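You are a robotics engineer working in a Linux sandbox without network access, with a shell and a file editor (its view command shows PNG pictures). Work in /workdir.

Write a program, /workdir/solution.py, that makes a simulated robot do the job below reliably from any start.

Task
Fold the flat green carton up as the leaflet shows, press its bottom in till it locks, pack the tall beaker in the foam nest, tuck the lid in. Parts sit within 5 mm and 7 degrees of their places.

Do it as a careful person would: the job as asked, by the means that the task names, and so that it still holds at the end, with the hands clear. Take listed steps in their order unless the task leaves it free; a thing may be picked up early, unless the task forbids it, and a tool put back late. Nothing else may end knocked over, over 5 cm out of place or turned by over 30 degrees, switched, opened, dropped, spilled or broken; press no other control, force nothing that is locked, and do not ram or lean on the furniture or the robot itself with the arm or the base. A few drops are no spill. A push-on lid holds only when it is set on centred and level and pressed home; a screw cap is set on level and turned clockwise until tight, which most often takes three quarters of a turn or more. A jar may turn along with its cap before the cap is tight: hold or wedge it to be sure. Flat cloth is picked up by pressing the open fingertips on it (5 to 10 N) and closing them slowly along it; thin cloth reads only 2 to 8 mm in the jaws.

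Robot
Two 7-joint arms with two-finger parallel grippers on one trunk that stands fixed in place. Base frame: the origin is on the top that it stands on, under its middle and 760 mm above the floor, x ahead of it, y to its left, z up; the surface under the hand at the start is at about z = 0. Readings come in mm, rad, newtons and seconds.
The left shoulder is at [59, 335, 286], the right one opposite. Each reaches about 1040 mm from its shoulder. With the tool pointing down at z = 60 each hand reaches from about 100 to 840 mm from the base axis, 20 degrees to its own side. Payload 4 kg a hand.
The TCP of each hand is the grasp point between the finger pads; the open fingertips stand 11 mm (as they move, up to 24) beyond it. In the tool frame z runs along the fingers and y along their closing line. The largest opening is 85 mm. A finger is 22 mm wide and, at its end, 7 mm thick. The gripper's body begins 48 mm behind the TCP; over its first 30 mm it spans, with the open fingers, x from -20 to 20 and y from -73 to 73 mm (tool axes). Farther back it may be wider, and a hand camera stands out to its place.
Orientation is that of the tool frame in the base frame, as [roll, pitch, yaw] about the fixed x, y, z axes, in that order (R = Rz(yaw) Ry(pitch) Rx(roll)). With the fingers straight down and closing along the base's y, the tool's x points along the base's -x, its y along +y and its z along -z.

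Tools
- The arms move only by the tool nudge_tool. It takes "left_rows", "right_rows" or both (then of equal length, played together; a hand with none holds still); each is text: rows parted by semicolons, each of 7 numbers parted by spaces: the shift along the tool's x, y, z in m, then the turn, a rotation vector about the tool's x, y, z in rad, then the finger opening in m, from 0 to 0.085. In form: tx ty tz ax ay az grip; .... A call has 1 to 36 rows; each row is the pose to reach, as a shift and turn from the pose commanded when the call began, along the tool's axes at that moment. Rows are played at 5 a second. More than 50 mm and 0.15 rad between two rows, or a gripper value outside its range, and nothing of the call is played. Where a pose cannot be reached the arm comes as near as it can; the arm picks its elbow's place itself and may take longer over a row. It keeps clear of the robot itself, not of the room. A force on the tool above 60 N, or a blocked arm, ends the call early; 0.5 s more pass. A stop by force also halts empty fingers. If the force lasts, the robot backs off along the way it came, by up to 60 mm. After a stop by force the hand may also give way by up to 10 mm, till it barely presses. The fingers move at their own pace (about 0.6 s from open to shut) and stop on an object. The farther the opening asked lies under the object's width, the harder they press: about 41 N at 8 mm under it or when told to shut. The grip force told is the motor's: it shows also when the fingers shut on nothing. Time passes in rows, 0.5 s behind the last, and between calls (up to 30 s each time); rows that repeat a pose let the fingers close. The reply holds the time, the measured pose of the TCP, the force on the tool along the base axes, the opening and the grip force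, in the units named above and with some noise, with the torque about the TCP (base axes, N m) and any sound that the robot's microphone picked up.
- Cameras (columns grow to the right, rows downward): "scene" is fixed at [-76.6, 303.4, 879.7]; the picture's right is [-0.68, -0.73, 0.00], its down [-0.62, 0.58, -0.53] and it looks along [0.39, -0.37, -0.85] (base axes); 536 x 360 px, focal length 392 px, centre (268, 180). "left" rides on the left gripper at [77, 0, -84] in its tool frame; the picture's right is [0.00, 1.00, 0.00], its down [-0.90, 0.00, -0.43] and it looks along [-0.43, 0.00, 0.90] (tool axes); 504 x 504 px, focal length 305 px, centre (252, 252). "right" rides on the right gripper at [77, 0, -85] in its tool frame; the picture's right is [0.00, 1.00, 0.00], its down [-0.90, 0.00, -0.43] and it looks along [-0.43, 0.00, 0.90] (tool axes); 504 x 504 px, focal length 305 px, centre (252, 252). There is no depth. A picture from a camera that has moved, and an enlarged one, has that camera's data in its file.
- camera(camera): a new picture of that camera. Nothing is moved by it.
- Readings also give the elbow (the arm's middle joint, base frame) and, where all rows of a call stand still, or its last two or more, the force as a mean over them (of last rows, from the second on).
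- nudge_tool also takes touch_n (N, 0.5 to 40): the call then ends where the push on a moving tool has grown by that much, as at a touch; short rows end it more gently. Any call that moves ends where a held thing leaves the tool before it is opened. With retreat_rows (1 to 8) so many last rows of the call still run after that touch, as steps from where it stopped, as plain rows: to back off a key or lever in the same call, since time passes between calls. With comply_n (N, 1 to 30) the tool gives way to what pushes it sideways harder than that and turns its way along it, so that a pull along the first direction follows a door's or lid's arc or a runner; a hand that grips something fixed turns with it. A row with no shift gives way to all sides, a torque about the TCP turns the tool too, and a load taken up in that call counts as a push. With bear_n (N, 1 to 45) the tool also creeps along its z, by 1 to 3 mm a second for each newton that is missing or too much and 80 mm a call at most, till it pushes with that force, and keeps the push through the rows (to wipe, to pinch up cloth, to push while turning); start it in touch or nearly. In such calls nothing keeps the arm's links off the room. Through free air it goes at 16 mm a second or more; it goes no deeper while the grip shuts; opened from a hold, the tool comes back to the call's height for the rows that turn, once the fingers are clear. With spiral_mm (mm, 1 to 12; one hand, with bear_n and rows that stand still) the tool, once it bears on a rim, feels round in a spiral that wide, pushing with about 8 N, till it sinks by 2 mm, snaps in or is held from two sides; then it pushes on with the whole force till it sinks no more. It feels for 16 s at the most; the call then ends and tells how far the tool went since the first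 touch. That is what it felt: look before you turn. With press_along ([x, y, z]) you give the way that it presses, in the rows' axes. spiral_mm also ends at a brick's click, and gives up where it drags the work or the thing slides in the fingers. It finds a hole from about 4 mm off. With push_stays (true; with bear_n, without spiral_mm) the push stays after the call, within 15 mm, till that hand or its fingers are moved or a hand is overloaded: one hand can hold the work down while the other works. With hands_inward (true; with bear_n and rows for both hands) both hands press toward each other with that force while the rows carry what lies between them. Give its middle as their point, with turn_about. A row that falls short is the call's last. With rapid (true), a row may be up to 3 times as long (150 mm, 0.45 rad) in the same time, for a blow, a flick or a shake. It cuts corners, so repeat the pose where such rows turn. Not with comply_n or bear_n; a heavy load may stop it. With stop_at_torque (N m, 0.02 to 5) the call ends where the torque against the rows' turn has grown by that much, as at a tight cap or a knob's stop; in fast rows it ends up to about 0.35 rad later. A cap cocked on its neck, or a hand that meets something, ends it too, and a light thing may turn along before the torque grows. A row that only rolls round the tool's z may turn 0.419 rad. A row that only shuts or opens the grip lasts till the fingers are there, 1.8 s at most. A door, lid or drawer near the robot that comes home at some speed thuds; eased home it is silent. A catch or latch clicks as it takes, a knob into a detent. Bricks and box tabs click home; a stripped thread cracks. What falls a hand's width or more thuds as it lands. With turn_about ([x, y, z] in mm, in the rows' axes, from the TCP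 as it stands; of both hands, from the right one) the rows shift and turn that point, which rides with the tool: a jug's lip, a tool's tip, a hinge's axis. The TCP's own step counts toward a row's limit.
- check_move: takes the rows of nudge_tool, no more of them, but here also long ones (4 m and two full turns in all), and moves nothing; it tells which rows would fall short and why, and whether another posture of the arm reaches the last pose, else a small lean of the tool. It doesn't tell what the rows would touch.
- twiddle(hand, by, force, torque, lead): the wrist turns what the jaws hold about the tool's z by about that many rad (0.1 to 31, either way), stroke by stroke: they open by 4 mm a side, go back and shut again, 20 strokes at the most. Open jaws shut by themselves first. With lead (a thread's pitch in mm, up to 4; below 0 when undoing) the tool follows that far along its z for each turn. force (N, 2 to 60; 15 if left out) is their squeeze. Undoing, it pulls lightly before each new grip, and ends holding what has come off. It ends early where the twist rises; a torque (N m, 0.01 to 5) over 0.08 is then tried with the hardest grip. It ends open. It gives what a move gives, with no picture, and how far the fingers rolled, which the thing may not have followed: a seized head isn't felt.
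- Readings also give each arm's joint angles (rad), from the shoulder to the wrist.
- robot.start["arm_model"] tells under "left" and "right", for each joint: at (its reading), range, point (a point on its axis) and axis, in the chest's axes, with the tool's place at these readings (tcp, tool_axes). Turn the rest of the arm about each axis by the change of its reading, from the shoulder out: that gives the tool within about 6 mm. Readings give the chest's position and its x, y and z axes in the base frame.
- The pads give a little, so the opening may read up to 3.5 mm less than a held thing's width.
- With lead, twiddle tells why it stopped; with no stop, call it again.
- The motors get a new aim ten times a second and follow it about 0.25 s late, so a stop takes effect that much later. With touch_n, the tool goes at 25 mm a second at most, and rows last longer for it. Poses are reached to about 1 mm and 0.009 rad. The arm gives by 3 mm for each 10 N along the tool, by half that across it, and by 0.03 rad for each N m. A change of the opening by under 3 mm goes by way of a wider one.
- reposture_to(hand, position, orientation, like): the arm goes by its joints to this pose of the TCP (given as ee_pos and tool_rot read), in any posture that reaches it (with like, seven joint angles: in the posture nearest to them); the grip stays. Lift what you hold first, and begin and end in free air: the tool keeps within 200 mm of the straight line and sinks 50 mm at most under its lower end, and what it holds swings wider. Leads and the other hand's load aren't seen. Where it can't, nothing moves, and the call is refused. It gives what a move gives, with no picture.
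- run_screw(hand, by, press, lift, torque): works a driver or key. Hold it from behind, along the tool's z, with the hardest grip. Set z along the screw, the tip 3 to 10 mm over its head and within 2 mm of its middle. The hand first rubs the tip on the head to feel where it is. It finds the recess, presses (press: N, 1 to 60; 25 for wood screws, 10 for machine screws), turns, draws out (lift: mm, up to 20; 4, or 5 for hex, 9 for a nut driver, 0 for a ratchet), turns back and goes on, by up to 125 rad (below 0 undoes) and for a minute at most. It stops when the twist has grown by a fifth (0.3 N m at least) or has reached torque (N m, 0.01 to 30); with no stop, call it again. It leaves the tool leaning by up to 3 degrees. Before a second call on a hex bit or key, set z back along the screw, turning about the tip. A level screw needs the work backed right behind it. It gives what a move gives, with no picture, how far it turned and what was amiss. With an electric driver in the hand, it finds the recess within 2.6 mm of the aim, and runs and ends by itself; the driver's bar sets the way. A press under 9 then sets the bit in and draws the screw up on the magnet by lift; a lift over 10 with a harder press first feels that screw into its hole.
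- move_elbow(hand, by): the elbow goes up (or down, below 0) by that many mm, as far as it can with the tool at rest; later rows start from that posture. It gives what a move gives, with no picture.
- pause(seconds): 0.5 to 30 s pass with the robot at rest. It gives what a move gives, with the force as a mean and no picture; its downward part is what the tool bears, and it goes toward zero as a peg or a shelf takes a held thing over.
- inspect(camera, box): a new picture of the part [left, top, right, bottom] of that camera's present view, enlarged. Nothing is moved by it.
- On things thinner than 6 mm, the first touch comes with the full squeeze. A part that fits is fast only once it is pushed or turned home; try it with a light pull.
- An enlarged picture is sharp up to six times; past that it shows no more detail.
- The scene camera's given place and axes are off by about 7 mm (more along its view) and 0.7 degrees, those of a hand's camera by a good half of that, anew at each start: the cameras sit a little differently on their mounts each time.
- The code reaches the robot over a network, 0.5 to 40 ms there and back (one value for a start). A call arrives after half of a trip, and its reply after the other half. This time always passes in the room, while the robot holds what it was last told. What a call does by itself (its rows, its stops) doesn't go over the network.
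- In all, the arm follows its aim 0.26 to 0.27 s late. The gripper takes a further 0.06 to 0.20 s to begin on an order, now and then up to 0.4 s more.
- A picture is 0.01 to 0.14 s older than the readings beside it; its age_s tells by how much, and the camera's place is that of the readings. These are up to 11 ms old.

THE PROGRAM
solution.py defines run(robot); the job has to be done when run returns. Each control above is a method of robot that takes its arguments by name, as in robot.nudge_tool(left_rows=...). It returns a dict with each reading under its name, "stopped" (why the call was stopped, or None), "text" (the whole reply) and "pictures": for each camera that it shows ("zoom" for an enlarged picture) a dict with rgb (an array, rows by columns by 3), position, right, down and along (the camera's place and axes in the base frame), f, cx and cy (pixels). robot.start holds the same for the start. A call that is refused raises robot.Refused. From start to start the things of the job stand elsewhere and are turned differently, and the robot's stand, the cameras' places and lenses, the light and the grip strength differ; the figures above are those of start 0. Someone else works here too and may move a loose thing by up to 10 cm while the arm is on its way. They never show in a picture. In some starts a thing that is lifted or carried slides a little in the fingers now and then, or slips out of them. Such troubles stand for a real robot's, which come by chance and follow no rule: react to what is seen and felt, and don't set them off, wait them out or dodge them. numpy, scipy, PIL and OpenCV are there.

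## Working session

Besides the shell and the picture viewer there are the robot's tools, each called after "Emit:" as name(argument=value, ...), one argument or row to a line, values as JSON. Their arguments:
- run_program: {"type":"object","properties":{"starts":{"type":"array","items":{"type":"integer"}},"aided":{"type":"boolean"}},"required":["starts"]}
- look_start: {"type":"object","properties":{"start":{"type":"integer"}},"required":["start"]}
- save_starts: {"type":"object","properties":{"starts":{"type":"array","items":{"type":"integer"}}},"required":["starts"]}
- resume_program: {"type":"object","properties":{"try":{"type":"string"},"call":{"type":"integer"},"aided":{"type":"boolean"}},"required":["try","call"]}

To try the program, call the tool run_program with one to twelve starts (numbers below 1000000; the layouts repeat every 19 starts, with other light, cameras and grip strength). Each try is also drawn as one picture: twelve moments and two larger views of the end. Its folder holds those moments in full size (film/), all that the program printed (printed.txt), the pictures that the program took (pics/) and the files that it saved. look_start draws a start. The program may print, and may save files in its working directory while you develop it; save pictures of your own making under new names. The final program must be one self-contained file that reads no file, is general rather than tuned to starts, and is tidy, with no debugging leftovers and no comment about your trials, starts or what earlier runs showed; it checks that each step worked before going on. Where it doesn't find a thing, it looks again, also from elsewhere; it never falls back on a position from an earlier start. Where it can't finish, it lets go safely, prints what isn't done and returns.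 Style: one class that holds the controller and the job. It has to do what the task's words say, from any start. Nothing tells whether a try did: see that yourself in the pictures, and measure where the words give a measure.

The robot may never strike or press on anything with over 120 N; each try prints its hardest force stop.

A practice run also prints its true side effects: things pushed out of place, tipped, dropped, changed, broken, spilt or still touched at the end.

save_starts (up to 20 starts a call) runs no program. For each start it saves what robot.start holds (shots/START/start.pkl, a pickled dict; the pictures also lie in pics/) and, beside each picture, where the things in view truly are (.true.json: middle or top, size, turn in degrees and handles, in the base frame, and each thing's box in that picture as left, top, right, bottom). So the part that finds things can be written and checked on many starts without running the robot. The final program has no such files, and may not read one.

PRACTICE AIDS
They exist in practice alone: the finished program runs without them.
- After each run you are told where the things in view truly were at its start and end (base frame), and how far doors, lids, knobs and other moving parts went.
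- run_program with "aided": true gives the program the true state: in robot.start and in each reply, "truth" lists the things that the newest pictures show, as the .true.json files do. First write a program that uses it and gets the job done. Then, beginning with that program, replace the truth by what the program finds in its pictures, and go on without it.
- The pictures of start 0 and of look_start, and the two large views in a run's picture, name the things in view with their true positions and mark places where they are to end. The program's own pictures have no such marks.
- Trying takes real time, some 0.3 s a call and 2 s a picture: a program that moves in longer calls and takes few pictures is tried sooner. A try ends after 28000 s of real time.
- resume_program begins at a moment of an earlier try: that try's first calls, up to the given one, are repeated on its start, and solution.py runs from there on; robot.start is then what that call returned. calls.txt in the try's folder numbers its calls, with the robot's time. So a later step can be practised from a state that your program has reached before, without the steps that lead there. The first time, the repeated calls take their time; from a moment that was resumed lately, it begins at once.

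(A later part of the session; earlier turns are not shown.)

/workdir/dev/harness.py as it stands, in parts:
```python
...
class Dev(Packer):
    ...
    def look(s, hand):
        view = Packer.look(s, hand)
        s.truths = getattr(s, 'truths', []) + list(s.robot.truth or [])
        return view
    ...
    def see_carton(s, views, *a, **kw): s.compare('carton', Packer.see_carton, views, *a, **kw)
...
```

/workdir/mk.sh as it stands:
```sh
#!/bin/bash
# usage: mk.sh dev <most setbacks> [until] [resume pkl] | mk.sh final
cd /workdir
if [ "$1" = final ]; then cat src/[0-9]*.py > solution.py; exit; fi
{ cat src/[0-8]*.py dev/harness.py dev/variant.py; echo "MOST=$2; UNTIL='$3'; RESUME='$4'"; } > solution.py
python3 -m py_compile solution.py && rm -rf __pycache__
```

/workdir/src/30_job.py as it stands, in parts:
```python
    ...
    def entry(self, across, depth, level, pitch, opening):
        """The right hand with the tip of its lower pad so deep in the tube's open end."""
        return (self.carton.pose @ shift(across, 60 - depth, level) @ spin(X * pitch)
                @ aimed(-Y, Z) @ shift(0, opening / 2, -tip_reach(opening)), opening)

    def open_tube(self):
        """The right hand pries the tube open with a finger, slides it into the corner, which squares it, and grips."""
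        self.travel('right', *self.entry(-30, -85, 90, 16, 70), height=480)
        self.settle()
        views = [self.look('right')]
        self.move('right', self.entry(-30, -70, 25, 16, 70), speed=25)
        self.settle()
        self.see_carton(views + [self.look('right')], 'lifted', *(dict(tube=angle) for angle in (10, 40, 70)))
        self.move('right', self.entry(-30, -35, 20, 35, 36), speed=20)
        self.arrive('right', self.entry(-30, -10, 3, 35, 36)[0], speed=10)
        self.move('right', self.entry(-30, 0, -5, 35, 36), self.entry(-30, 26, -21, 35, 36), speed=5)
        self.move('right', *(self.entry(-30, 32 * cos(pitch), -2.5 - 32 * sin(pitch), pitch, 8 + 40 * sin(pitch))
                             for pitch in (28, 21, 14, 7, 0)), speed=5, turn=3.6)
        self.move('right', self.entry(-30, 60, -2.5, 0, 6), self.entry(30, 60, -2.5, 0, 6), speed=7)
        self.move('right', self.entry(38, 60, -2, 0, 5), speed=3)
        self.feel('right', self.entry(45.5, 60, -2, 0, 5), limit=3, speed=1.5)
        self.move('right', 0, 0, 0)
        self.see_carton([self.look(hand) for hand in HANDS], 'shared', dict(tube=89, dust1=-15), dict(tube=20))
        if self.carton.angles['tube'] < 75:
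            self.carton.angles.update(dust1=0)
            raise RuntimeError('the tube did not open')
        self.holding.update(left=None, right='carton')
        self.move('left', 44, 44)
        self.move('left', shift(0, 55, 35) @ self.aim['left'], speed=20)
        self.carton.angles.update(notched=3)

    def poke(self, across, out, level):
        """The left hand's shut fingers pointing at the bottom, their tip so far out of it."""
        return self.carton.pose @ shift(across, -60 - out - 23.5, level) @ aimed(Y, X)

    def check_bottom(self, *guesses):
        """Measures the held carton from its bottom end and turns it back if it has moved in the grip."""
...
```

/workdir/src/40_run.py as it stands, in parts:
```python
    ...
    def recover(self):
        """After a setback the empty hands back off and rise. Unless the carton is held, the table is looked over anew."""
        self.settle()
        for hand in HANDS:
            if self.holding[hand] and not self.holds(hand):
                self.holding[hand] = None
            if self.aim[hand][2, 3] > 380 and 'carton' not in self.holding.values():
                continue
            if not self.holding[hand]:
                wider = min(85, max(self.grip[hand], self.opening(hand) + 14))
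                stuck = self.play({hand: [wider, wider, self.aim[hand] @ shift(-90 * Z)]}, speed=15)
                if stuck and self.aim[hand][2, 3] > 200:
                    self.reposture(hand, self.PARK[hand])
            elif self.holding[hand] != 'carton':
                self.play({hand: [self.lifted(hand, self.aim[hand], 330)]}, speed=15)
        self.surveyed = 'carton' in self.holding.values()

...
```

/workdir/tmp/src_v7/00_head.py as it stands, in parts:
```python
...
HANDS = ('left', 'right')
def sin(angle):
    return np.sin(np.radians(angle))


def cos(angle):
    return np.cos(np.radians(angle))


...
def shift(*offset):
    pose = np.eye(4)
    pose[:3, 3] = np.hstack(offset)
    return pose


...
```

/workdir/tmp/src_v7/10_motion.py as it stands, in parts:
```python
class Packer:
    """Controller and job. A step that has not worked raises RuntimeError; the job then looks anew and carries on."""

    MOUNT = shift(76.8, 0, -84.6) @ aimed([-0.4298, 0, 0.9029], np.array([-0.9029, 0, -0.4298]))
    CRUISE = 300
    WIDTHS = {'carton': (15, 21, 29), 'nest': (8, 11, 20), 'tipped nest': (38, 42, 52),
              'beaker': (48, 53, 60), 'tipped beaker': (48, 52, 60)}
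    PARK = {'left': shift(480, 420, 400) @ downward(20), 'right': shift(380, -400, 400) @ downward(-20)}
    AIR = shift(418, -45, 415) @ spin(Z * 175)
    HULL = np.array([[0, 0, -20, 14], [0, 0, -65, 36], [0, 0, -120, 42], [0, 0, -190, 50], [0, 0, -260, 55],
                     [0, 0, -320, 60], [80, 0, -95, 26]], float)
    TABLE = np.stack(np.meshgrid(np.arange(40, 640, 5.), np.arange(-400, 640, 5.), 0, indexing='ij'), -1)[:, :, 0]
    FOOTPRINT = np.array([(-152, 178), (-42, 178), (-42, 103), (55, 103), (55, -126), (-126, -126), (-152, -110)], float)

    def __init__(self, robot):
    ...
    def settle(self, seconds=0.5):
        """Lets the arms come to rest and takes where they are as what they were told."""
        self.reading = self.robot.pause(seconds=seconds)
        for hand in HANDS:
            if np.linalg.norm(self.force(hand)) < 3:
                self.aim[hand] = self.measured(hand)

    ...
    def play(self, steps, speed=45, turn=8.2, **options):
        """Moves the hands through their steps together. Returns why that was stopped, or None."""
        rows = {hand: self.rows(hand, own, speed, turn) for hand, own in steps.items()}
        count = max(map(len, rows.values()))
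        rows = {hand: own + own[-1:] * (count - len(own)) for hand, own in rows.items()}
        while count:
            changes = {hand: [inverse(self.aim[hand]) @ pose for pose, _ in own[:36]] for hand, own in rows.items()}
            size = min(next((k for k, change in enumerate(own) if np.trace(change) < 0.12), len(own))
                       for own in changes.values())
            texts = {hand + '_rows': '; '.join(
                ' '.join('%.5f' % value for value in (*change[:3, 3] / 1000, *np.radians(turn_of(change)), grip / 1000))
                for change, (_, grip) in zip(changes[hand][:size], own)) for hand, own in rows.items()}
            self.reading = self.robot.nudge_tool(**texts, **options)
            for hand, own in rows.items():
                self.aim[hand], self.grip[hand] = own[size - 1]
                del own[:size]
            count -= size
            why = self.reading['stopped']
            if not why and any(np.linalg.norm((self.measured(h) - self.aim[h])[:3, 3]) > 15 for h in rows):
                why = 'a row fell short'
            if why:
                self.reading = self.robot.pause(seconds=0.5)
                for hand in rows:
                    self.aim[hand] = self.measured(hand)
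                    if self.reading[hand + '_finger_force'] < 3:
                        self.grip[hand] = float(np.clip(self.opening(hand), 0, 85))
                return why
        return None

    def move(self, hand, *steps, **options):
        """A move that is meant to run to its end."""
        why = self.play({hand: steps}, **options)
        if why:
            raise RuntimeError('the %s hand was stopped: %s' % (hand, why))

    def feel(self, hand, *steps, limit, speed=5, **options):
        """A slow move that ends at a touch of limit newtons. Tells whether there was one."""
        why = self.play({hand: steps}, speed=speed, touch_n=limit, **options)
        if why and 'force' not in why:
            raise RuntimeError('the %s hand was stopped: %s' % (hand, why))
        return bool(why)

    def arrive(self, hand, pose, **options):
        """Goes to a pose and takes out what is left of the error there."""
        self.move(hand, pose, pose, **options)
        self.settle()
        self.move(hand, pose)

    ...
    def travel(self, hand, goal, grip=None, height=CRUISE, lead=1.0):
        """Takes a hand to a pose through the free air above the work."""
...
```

Emit:
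resume_program(
  try="060_start5018",
  call=36,
  aided=true,
)

```text
start 5018: the program ran to its end; ended at 87 s after 32 calls; force stops 0; side effects: beaker carton front is still touched; beaker carton yoke is still touched; beaker carton dust r is still touched; picture: runs/062_start5018/film.png
truly, at the start (base frame, mm): green beaker carton middle [291.0, 129.0, 0.0], turned 38.0 degrees; foam nest middle [257.0, -135.0, 32.0], turned 76.0 degrees; tall beaker middle [418.0, -169.0, 54.0], turned -132.0 degrees; tuck flap middle [607.0, 113.0, 235.0], turned to 63.0 degrees (shut 90.0, open 0.0); front wall middle [611.0, 113.0, 178.0], turned to 89.9 degrees (shut 0.0, open 90.0); tuck flap middle [622.0, -121.0, 270.0], turned to 78.0 degrees (shut 90.0, open 0.0); lid middle [660.0, 113.0, 242.0], turned to 87.2 degrees (shut 90.0, open -15.0); first dust flap middle [664.0, -156.0, 242.0], turned to 80.0 degrees (shut 90.0, open 0.0); tuck flap middle [620.0, -4.0, 267.0], turned to 87.0 degrees (shut 90.0, open 0.0); tuck flap middle [613.0, 117.0, 111.0], turned to 58.0 degrees (shut 90.0, open 0.0); other side wall middle [661.0, 167.0, 180.0], turned to 89.9 degrees (shut 0.0, open 90.0); tuck flap middle [620.0, 235.0, 133.0], turned to 86.0 degrees (shut 90.0, open 0.0); lid middle [672.0, -122.0, 259.0], turned to 67.0 degrees (shut 90.0, open -15.0); front wall middle [618.0, -121.0, 178.0], turned to 90.0 degrees (shut 0.0, open 90.0); front wall middle [616.0, -4.0, 178.0], turned to 89.9 degrees (shut 0.0, open 90.0); side wall middle [667.0, -176.0, 179.0], turned to 90.0 degrees (shut 0.0, open 90.0)
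truly, at the end (base frame, mm): green beaker carton middle [415.0, -24.0, 300.0], turned 174.0 degrees; foam nest middle [257.0, -135.0, 32.0], turned 76.0 degrees; tall beaker middle [418.0, -169.0, 54.0], turned -132.0 degrees; green beaker carton front wall middle [415.0, -45.0, 397.0], turned to 90.9 degrees (shut 90.0, open 4.0); green beaker carton notched bottom flap middle [424.0, 38.0, 409.0], turned to 14.3 degrees (shut 90.0, open 0.0); green beaker carton side wall middle [361.0, -29.0, 348.0], turned to 90.9 degrees (shut 90.0, open 4.0); green beaker carton first dust flap middle [348.0, -105.0, 334.0], turned to -14.8 degrees (shut 90.0, open 0.0); green beaker carton second hooked bottom flap middle [477.0, 39.0, 350.0], turned to 0.0 degrees (shut 90.0, open 0.0); green beaker carton other side wall middle [470.0, -40.0, 348.0], turned to 90.9 degrees (shut 90.0, open 4.0); green beaker carton bottom tongue flap middle [424.0, 59.0, 320.0], turned to 0.0 degrees (shut 90.0, open 0.0); green beaker carton first hooked bottom flap middle [369.0, 50.0, 351.0], turned to -0.1 degrees (shut 90.0, open 0.0); green beaker carton lid middle [405.0, -129.0, 273.0], turned to -3.0 degrees (shut 90.0, open 0.0); white foam pad middle [775.0, 71.0, 336.0], turned -90.0 degrees; white foam pad middle [776.0, -20.0, 336.0], turned -90.0 degrees; white foam pad middle [774.0, 162.0, 336.0], turned -90.0 degrees; white foam pad middle [777.0, 71.0, 296.0], turned -90.0 degrees
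truly, parts that move: tuck flap turns from 90 (shut) to 0 (open) degrees: 63 at the start, 63 to 63 on the way, 63 at the end; front wall turns from 0 (shut) to 90 (open) degrees: 89.9 at the start, 89.9 to 89.9 on the way, 89.9 at the end; tuck flap turns from 90 (shut) to 0 (open) degrees: 78 at the start, 78 to 78 on the way, 78 at the end; lid turns from 90 (shut) to -15 (open) degrees: 87.2 at the start, 87.2 to 87.2 on the way, 87.2 at the end; first dust flap turns from 90 (shut) to 0 (open) degrees: 80 at the start, 80 to 80 on the way, 80 at the end; tuck flap turns from 90 (shut) to 0 (open) degrees: 87 at the start, 87 to 87 on the way, 87 at the end; tuck flap turns from 90 (shut) to 0 (open) degrees: 58 at the start, 58 to 58 on the way, 58 at the end; other side wall turns from 0 (shut) to 90 (open) degrees: 89.9 at the start, 89.9 to 89.9 on the way, 89.9 at the end
```

```bash
cd /workdir; cut -c1-150 runs/062_start5018/log.txt | grep -v "end nest"
```

```text
open_tube call 36 t 63.7
    see c42 cart lifted 0.96/322 moved [ -1.   1. -17.] err [ 0.4 -1.  -0. ] [-0.  0. -0.]
  P pry d [-0.  2. -3.] [-1.  0.  0.] tube 15 dust -1 notch 16 F [-0.4  0.6 -1.1] 26.2 36.5
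  P (0, 32, 35) d [ 1.  1. -2.] [-1.  1. -0.] tube 24 dust -1 notch 16 F [-0.1  0.6  0.6] 26.2 36.5
  P (12, 32, 35) d [ 1.  1. -2.] [-1.  0.  0.] tube 32 dust -1 notch 16 F [-1.2  0.8 -1.1] 26.2 36.5
  P (24, 32, 35) d [ 2.  1. -2.] [-1.  0. -0.] tube 44 dust -1 notch 16 F [-1.5  0.8 -0. ] 26.2 36.5
  P (24, 40, 27) d [ 1.  1. -2.] [-1.  0. -0.] tube 44 dust -2 notch 16 F [ 0.6  0.3 -0.9] 26.2 32.4
  P (24, 48, 20) d [ 2.  1. -3.] [-1.  0. -0.] tube 49 dust -7 notch 16 F [-0.8  0.9  0. ] 26.2 27.8
  P (24, 55, 12) d [ 2.  1. -2.] [-1.  0. -0.] tube 55 dust -9 notch 16 F [-0.7  0.7 -0.3] 26.2 20.5
  P (24, 60, 5) d [ 2.  1. -3.] [-1.  0. -0.] tube 59 dust -14 notch 16 F [-0.   0.6 -0.6] 26.2 11.8
  P (30, 60, 0) d [ 2.  2. -2.] [ 0.  0. -0.] tube 72 dust -11 notch 14 F [-0.8  0.7 -1.3] 26.2 5.2
  P (38, 60, 0) d [ 2.  1. -1.] [ 0.  0. -0.] tube 81 dust -8 notch 14 F [-0.4  0.   0.2] 26.2 5.2
  P (45, 60, 0) d [ 4.  2. -1.] [ 0.  0. -1.] tube 91 dust -15 notch 14 F [-1.5  0.2  0.3] 26.2 5.2
UNFINISHED 87.0
```

```bash
cd /workdir; cat tmp/ed.py; cp -r src tmp/src_v8; python3 - <<'EOF'
import re
p='src/30_job.py'; s=open(p).read()
a=s.index("    def open_tube(self):"); b=s.index("    def poke(self")
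s=s[:a]+'''    def open_tube(self):
        """The right hand pries the tube open with a finger, slides it into the corner, which squares it, and grips.

        The finger stays slanted until the tube is half open, so that its knuckle clears the rim."""
        self.travel('right', *self.entry(-30, -85, 90, 16, 70), height=480)
        self.settle()
        views = [self.look('right')]
        self.move('right', self.entry(-30, -70, 25, 16, 70), speed=25)
        self.settle()
        self.see_carton(views + [self.look('right')], 'lifted', *(dict(tube=angle) for angle in (10, 40, 70)))
        path = [self.entry(-30, depth, level, 35, 36) for depth, level in ((-35, 20), (-10, 3), (0, -5))]
        path += [self.entry(across, length * cos(pitch), -2.5 - length * sin(pitch), pitch, min(36, 6 + 1.1 * pitch))
                 for across, length, pitch in ((-30, 32, 35), (24, 32, 35), (24, 40, 27), (24, 48, 20), (24, 55, 12),
                                               (24, 60, 5), (30, 60, 0))]
        self.move('right', path[0], speed=20)
        self.arrive('right', path[1][0], speed=10)
        self.move('right', *path[2:], speed=5, turn=3.6)
        self.move('right', self.entry(38, 60, -2, 0, 5), speed=3)
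        self.feel('right', self.entry(45.5, 60, -2, 0, 5), limit=3, speed=1.5)
        self.move('right', 0, 0, 0)
        self.see_carton([self.look(hand) for hand in HANDS], 'shared', dict(tube=89, dust1=-15), dict(tube=20))
        if self.carton.angles['tube'] < 75:
            self.carton.angles.update(dust1=0)
            self.move('right', 6, 6, *path[::-1], speed=5, turn=3.6)
            raise RuntimeError('the tube did not open')
        self.holding.update(left=None, right='carton')
        self.move('left', 44, 44)
        self.move('left', shift(0, 55, 35) @ self.aim['left'], speed=20)
        self.carton.angles.update(notched=3)

'''+s[b:]
open(p,'w').write(s)
p='src/40_run.py'; s=open(p).read()
old='''                stuck = self.play({hand: [wider, wider, self.aim[hand] @ shift(-90 * Z)]}, speed=15)
                if stuck and self.aim[hand][2, 3] > 200:
'''
new='''                why = self.play({hand: [wider, wider, self.aim[hand] @ shift(-90 * Z)]}, speed=15)
                if why == self.SHORT and self.aim[hand][2, 3] > 200:
'''
assert old in s; open(p,'w').write(s.replace(old,new))
p='src/10_motion.py'; s=open(p).read()
s=s.replace("why = 'a row fell short'","why = self.SHORT").replace("    CRUISE = 300\n","    CRUISE = 300\n    SHORT = 'a row fell short'\n")
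open(p,'w').write(s)
EOF
cat dev/variant.py; cat tmp/l.sh; grep -h "SHORT\|blocked" runs/059*/log.txt runs/060*/log.txt | cut -c1-200 | head
```

```text
def sub(name, *pairs):
    f='/workdir/src/'+name; s=open(f).read()
    for a,b in zip(pairs[::2],pairs[1::2]):
        assert a in s, (name,a[:60])
        s=s.replace(a,b)
    open(f,'w').write(s)
def method(name, title, text):
    import re
    f='/workdir/src/'+name; s=open(f).read()
    m=re.search(r'(    @staticmethod\n)?    def %s\(.*?(?=\n    def |\n    @|\n    # ---|\Z)'%title, s, re.S); assert m, title
    open(f,'w').write(s[:m.start()]+text.strip('\n')+'\n'+s[m.end():])
import os
def variant(p):
    vars(p).setdefault('guesses', [{}]); vars(p).setdefault('surveyed', False)
    if RESUME: return
    plan = PLANS.get(int(os.getcwd().split('start')[-1]), {})
    log('variant', plan)
    perform, travel = p.perform, p.travel
    def fake_perform(step):
        name = step.__name__
        what = plan.get(name, [None])[0] if plan.get(name) else None
        p.drop = None
        if what:
            plan[name].pop(0); log('  INJECT', name, what)
            if what[0] == 'move':
                if what[1] == 'carton': p.carton.pose = shift(*what[2], 0) @ p.carton.pose
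                else: setattr(p, what[1], shift(*what[2], 0) @ getattr(p, what[1]))
            if what[0] == 'drop': p.drop = what
            if what[0] == 'blind': p.blind = what[1]
            if what[0] == 'quit':
                p.step = 'give_up'; p.give_up(); raise KeyboardInterrupt
        perform(step)
    def fake_travel(hand, goal, *a, **k):
        if getattr(p, 'drop', None) and p.holding[hand]:
            _, part = p.drop; p.drop = None
            poses = p.route(hand, goal, k.get('height', 300), k.get('lead', 1))[0]
            p.move(hand, *poses[:max(1, int(len(poses) * part))], turn=8.5)
            grip = p.grip[hand]; p.play({hand: [85] * 3 + [grip] * 4})
            raise RuntimeError('dropped')
        travel(hand, goal, *a, **k)
    see_carton = p.see_carton
    def fake_see(views, state, *g):
        if getattr(p, 'blind', None) == state: p.blind = None; raise RuntimeError('blinded')
        see_carton(views, state, *g)
    p.perform, p.travel, p.see_carton = fake_perform, fake_travel, fake_see
PLANS = {
 5021: dict(open_tube=[('blind','shared')]),
 5022: dict(open_tube=[('quit',)]),
}
#!/bin/bash
# usage: l.sh <run dir pattern> <from regex> [width] [lines]
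sed -n "/$2/,\$p" $(ls -d /workdir/runs/$1 | tail -1)/log.txt | sed -E 's/(hook|notched|tongue|tube|dust)[0-9]?=[-0-9]+ //g; s/ F \[.*op / op /; s/  +/ /g' | cut -c1-${3:-170} | head -${4:-40}
      call 193 nudge_tool ['the left upper arm leant on something, up to 34 N', 'hardest press of base, trunk or arm so far: 32 N', 'stopped in row 12 (left hand): the arm was blocked (upper arm on so
SETBACK c194 the left hand was stopped: stopped in row 12 (left hand): the arm was blocked (upper arm on something outside); the commanded pose is now the measured one
      call 196 nudge_tool ['the left upper arm leant on something, up to 63 N', 'hardest press of base, trunk or arm so far: 52 N', 'stopped in row 7 (left hand): the arm was blocked (upper arm on som
      call 228 nudge_tool ['the left upper arm leant on something, up to 29 N', 'hardest press of base, trunk or arm so far: 52 N', 'stopped in row 19 (left hand): the arm was blocked (upper arm on so
SETBACK c229 the left hand was stopped: stopped in row 19 (left hand): the arm was blocked (upper arm on something outside); the commanded pose is now the measured one
```

```bash
cd /workdir; ./mk.sh dev 6; echo ok
```

```text
ok
```

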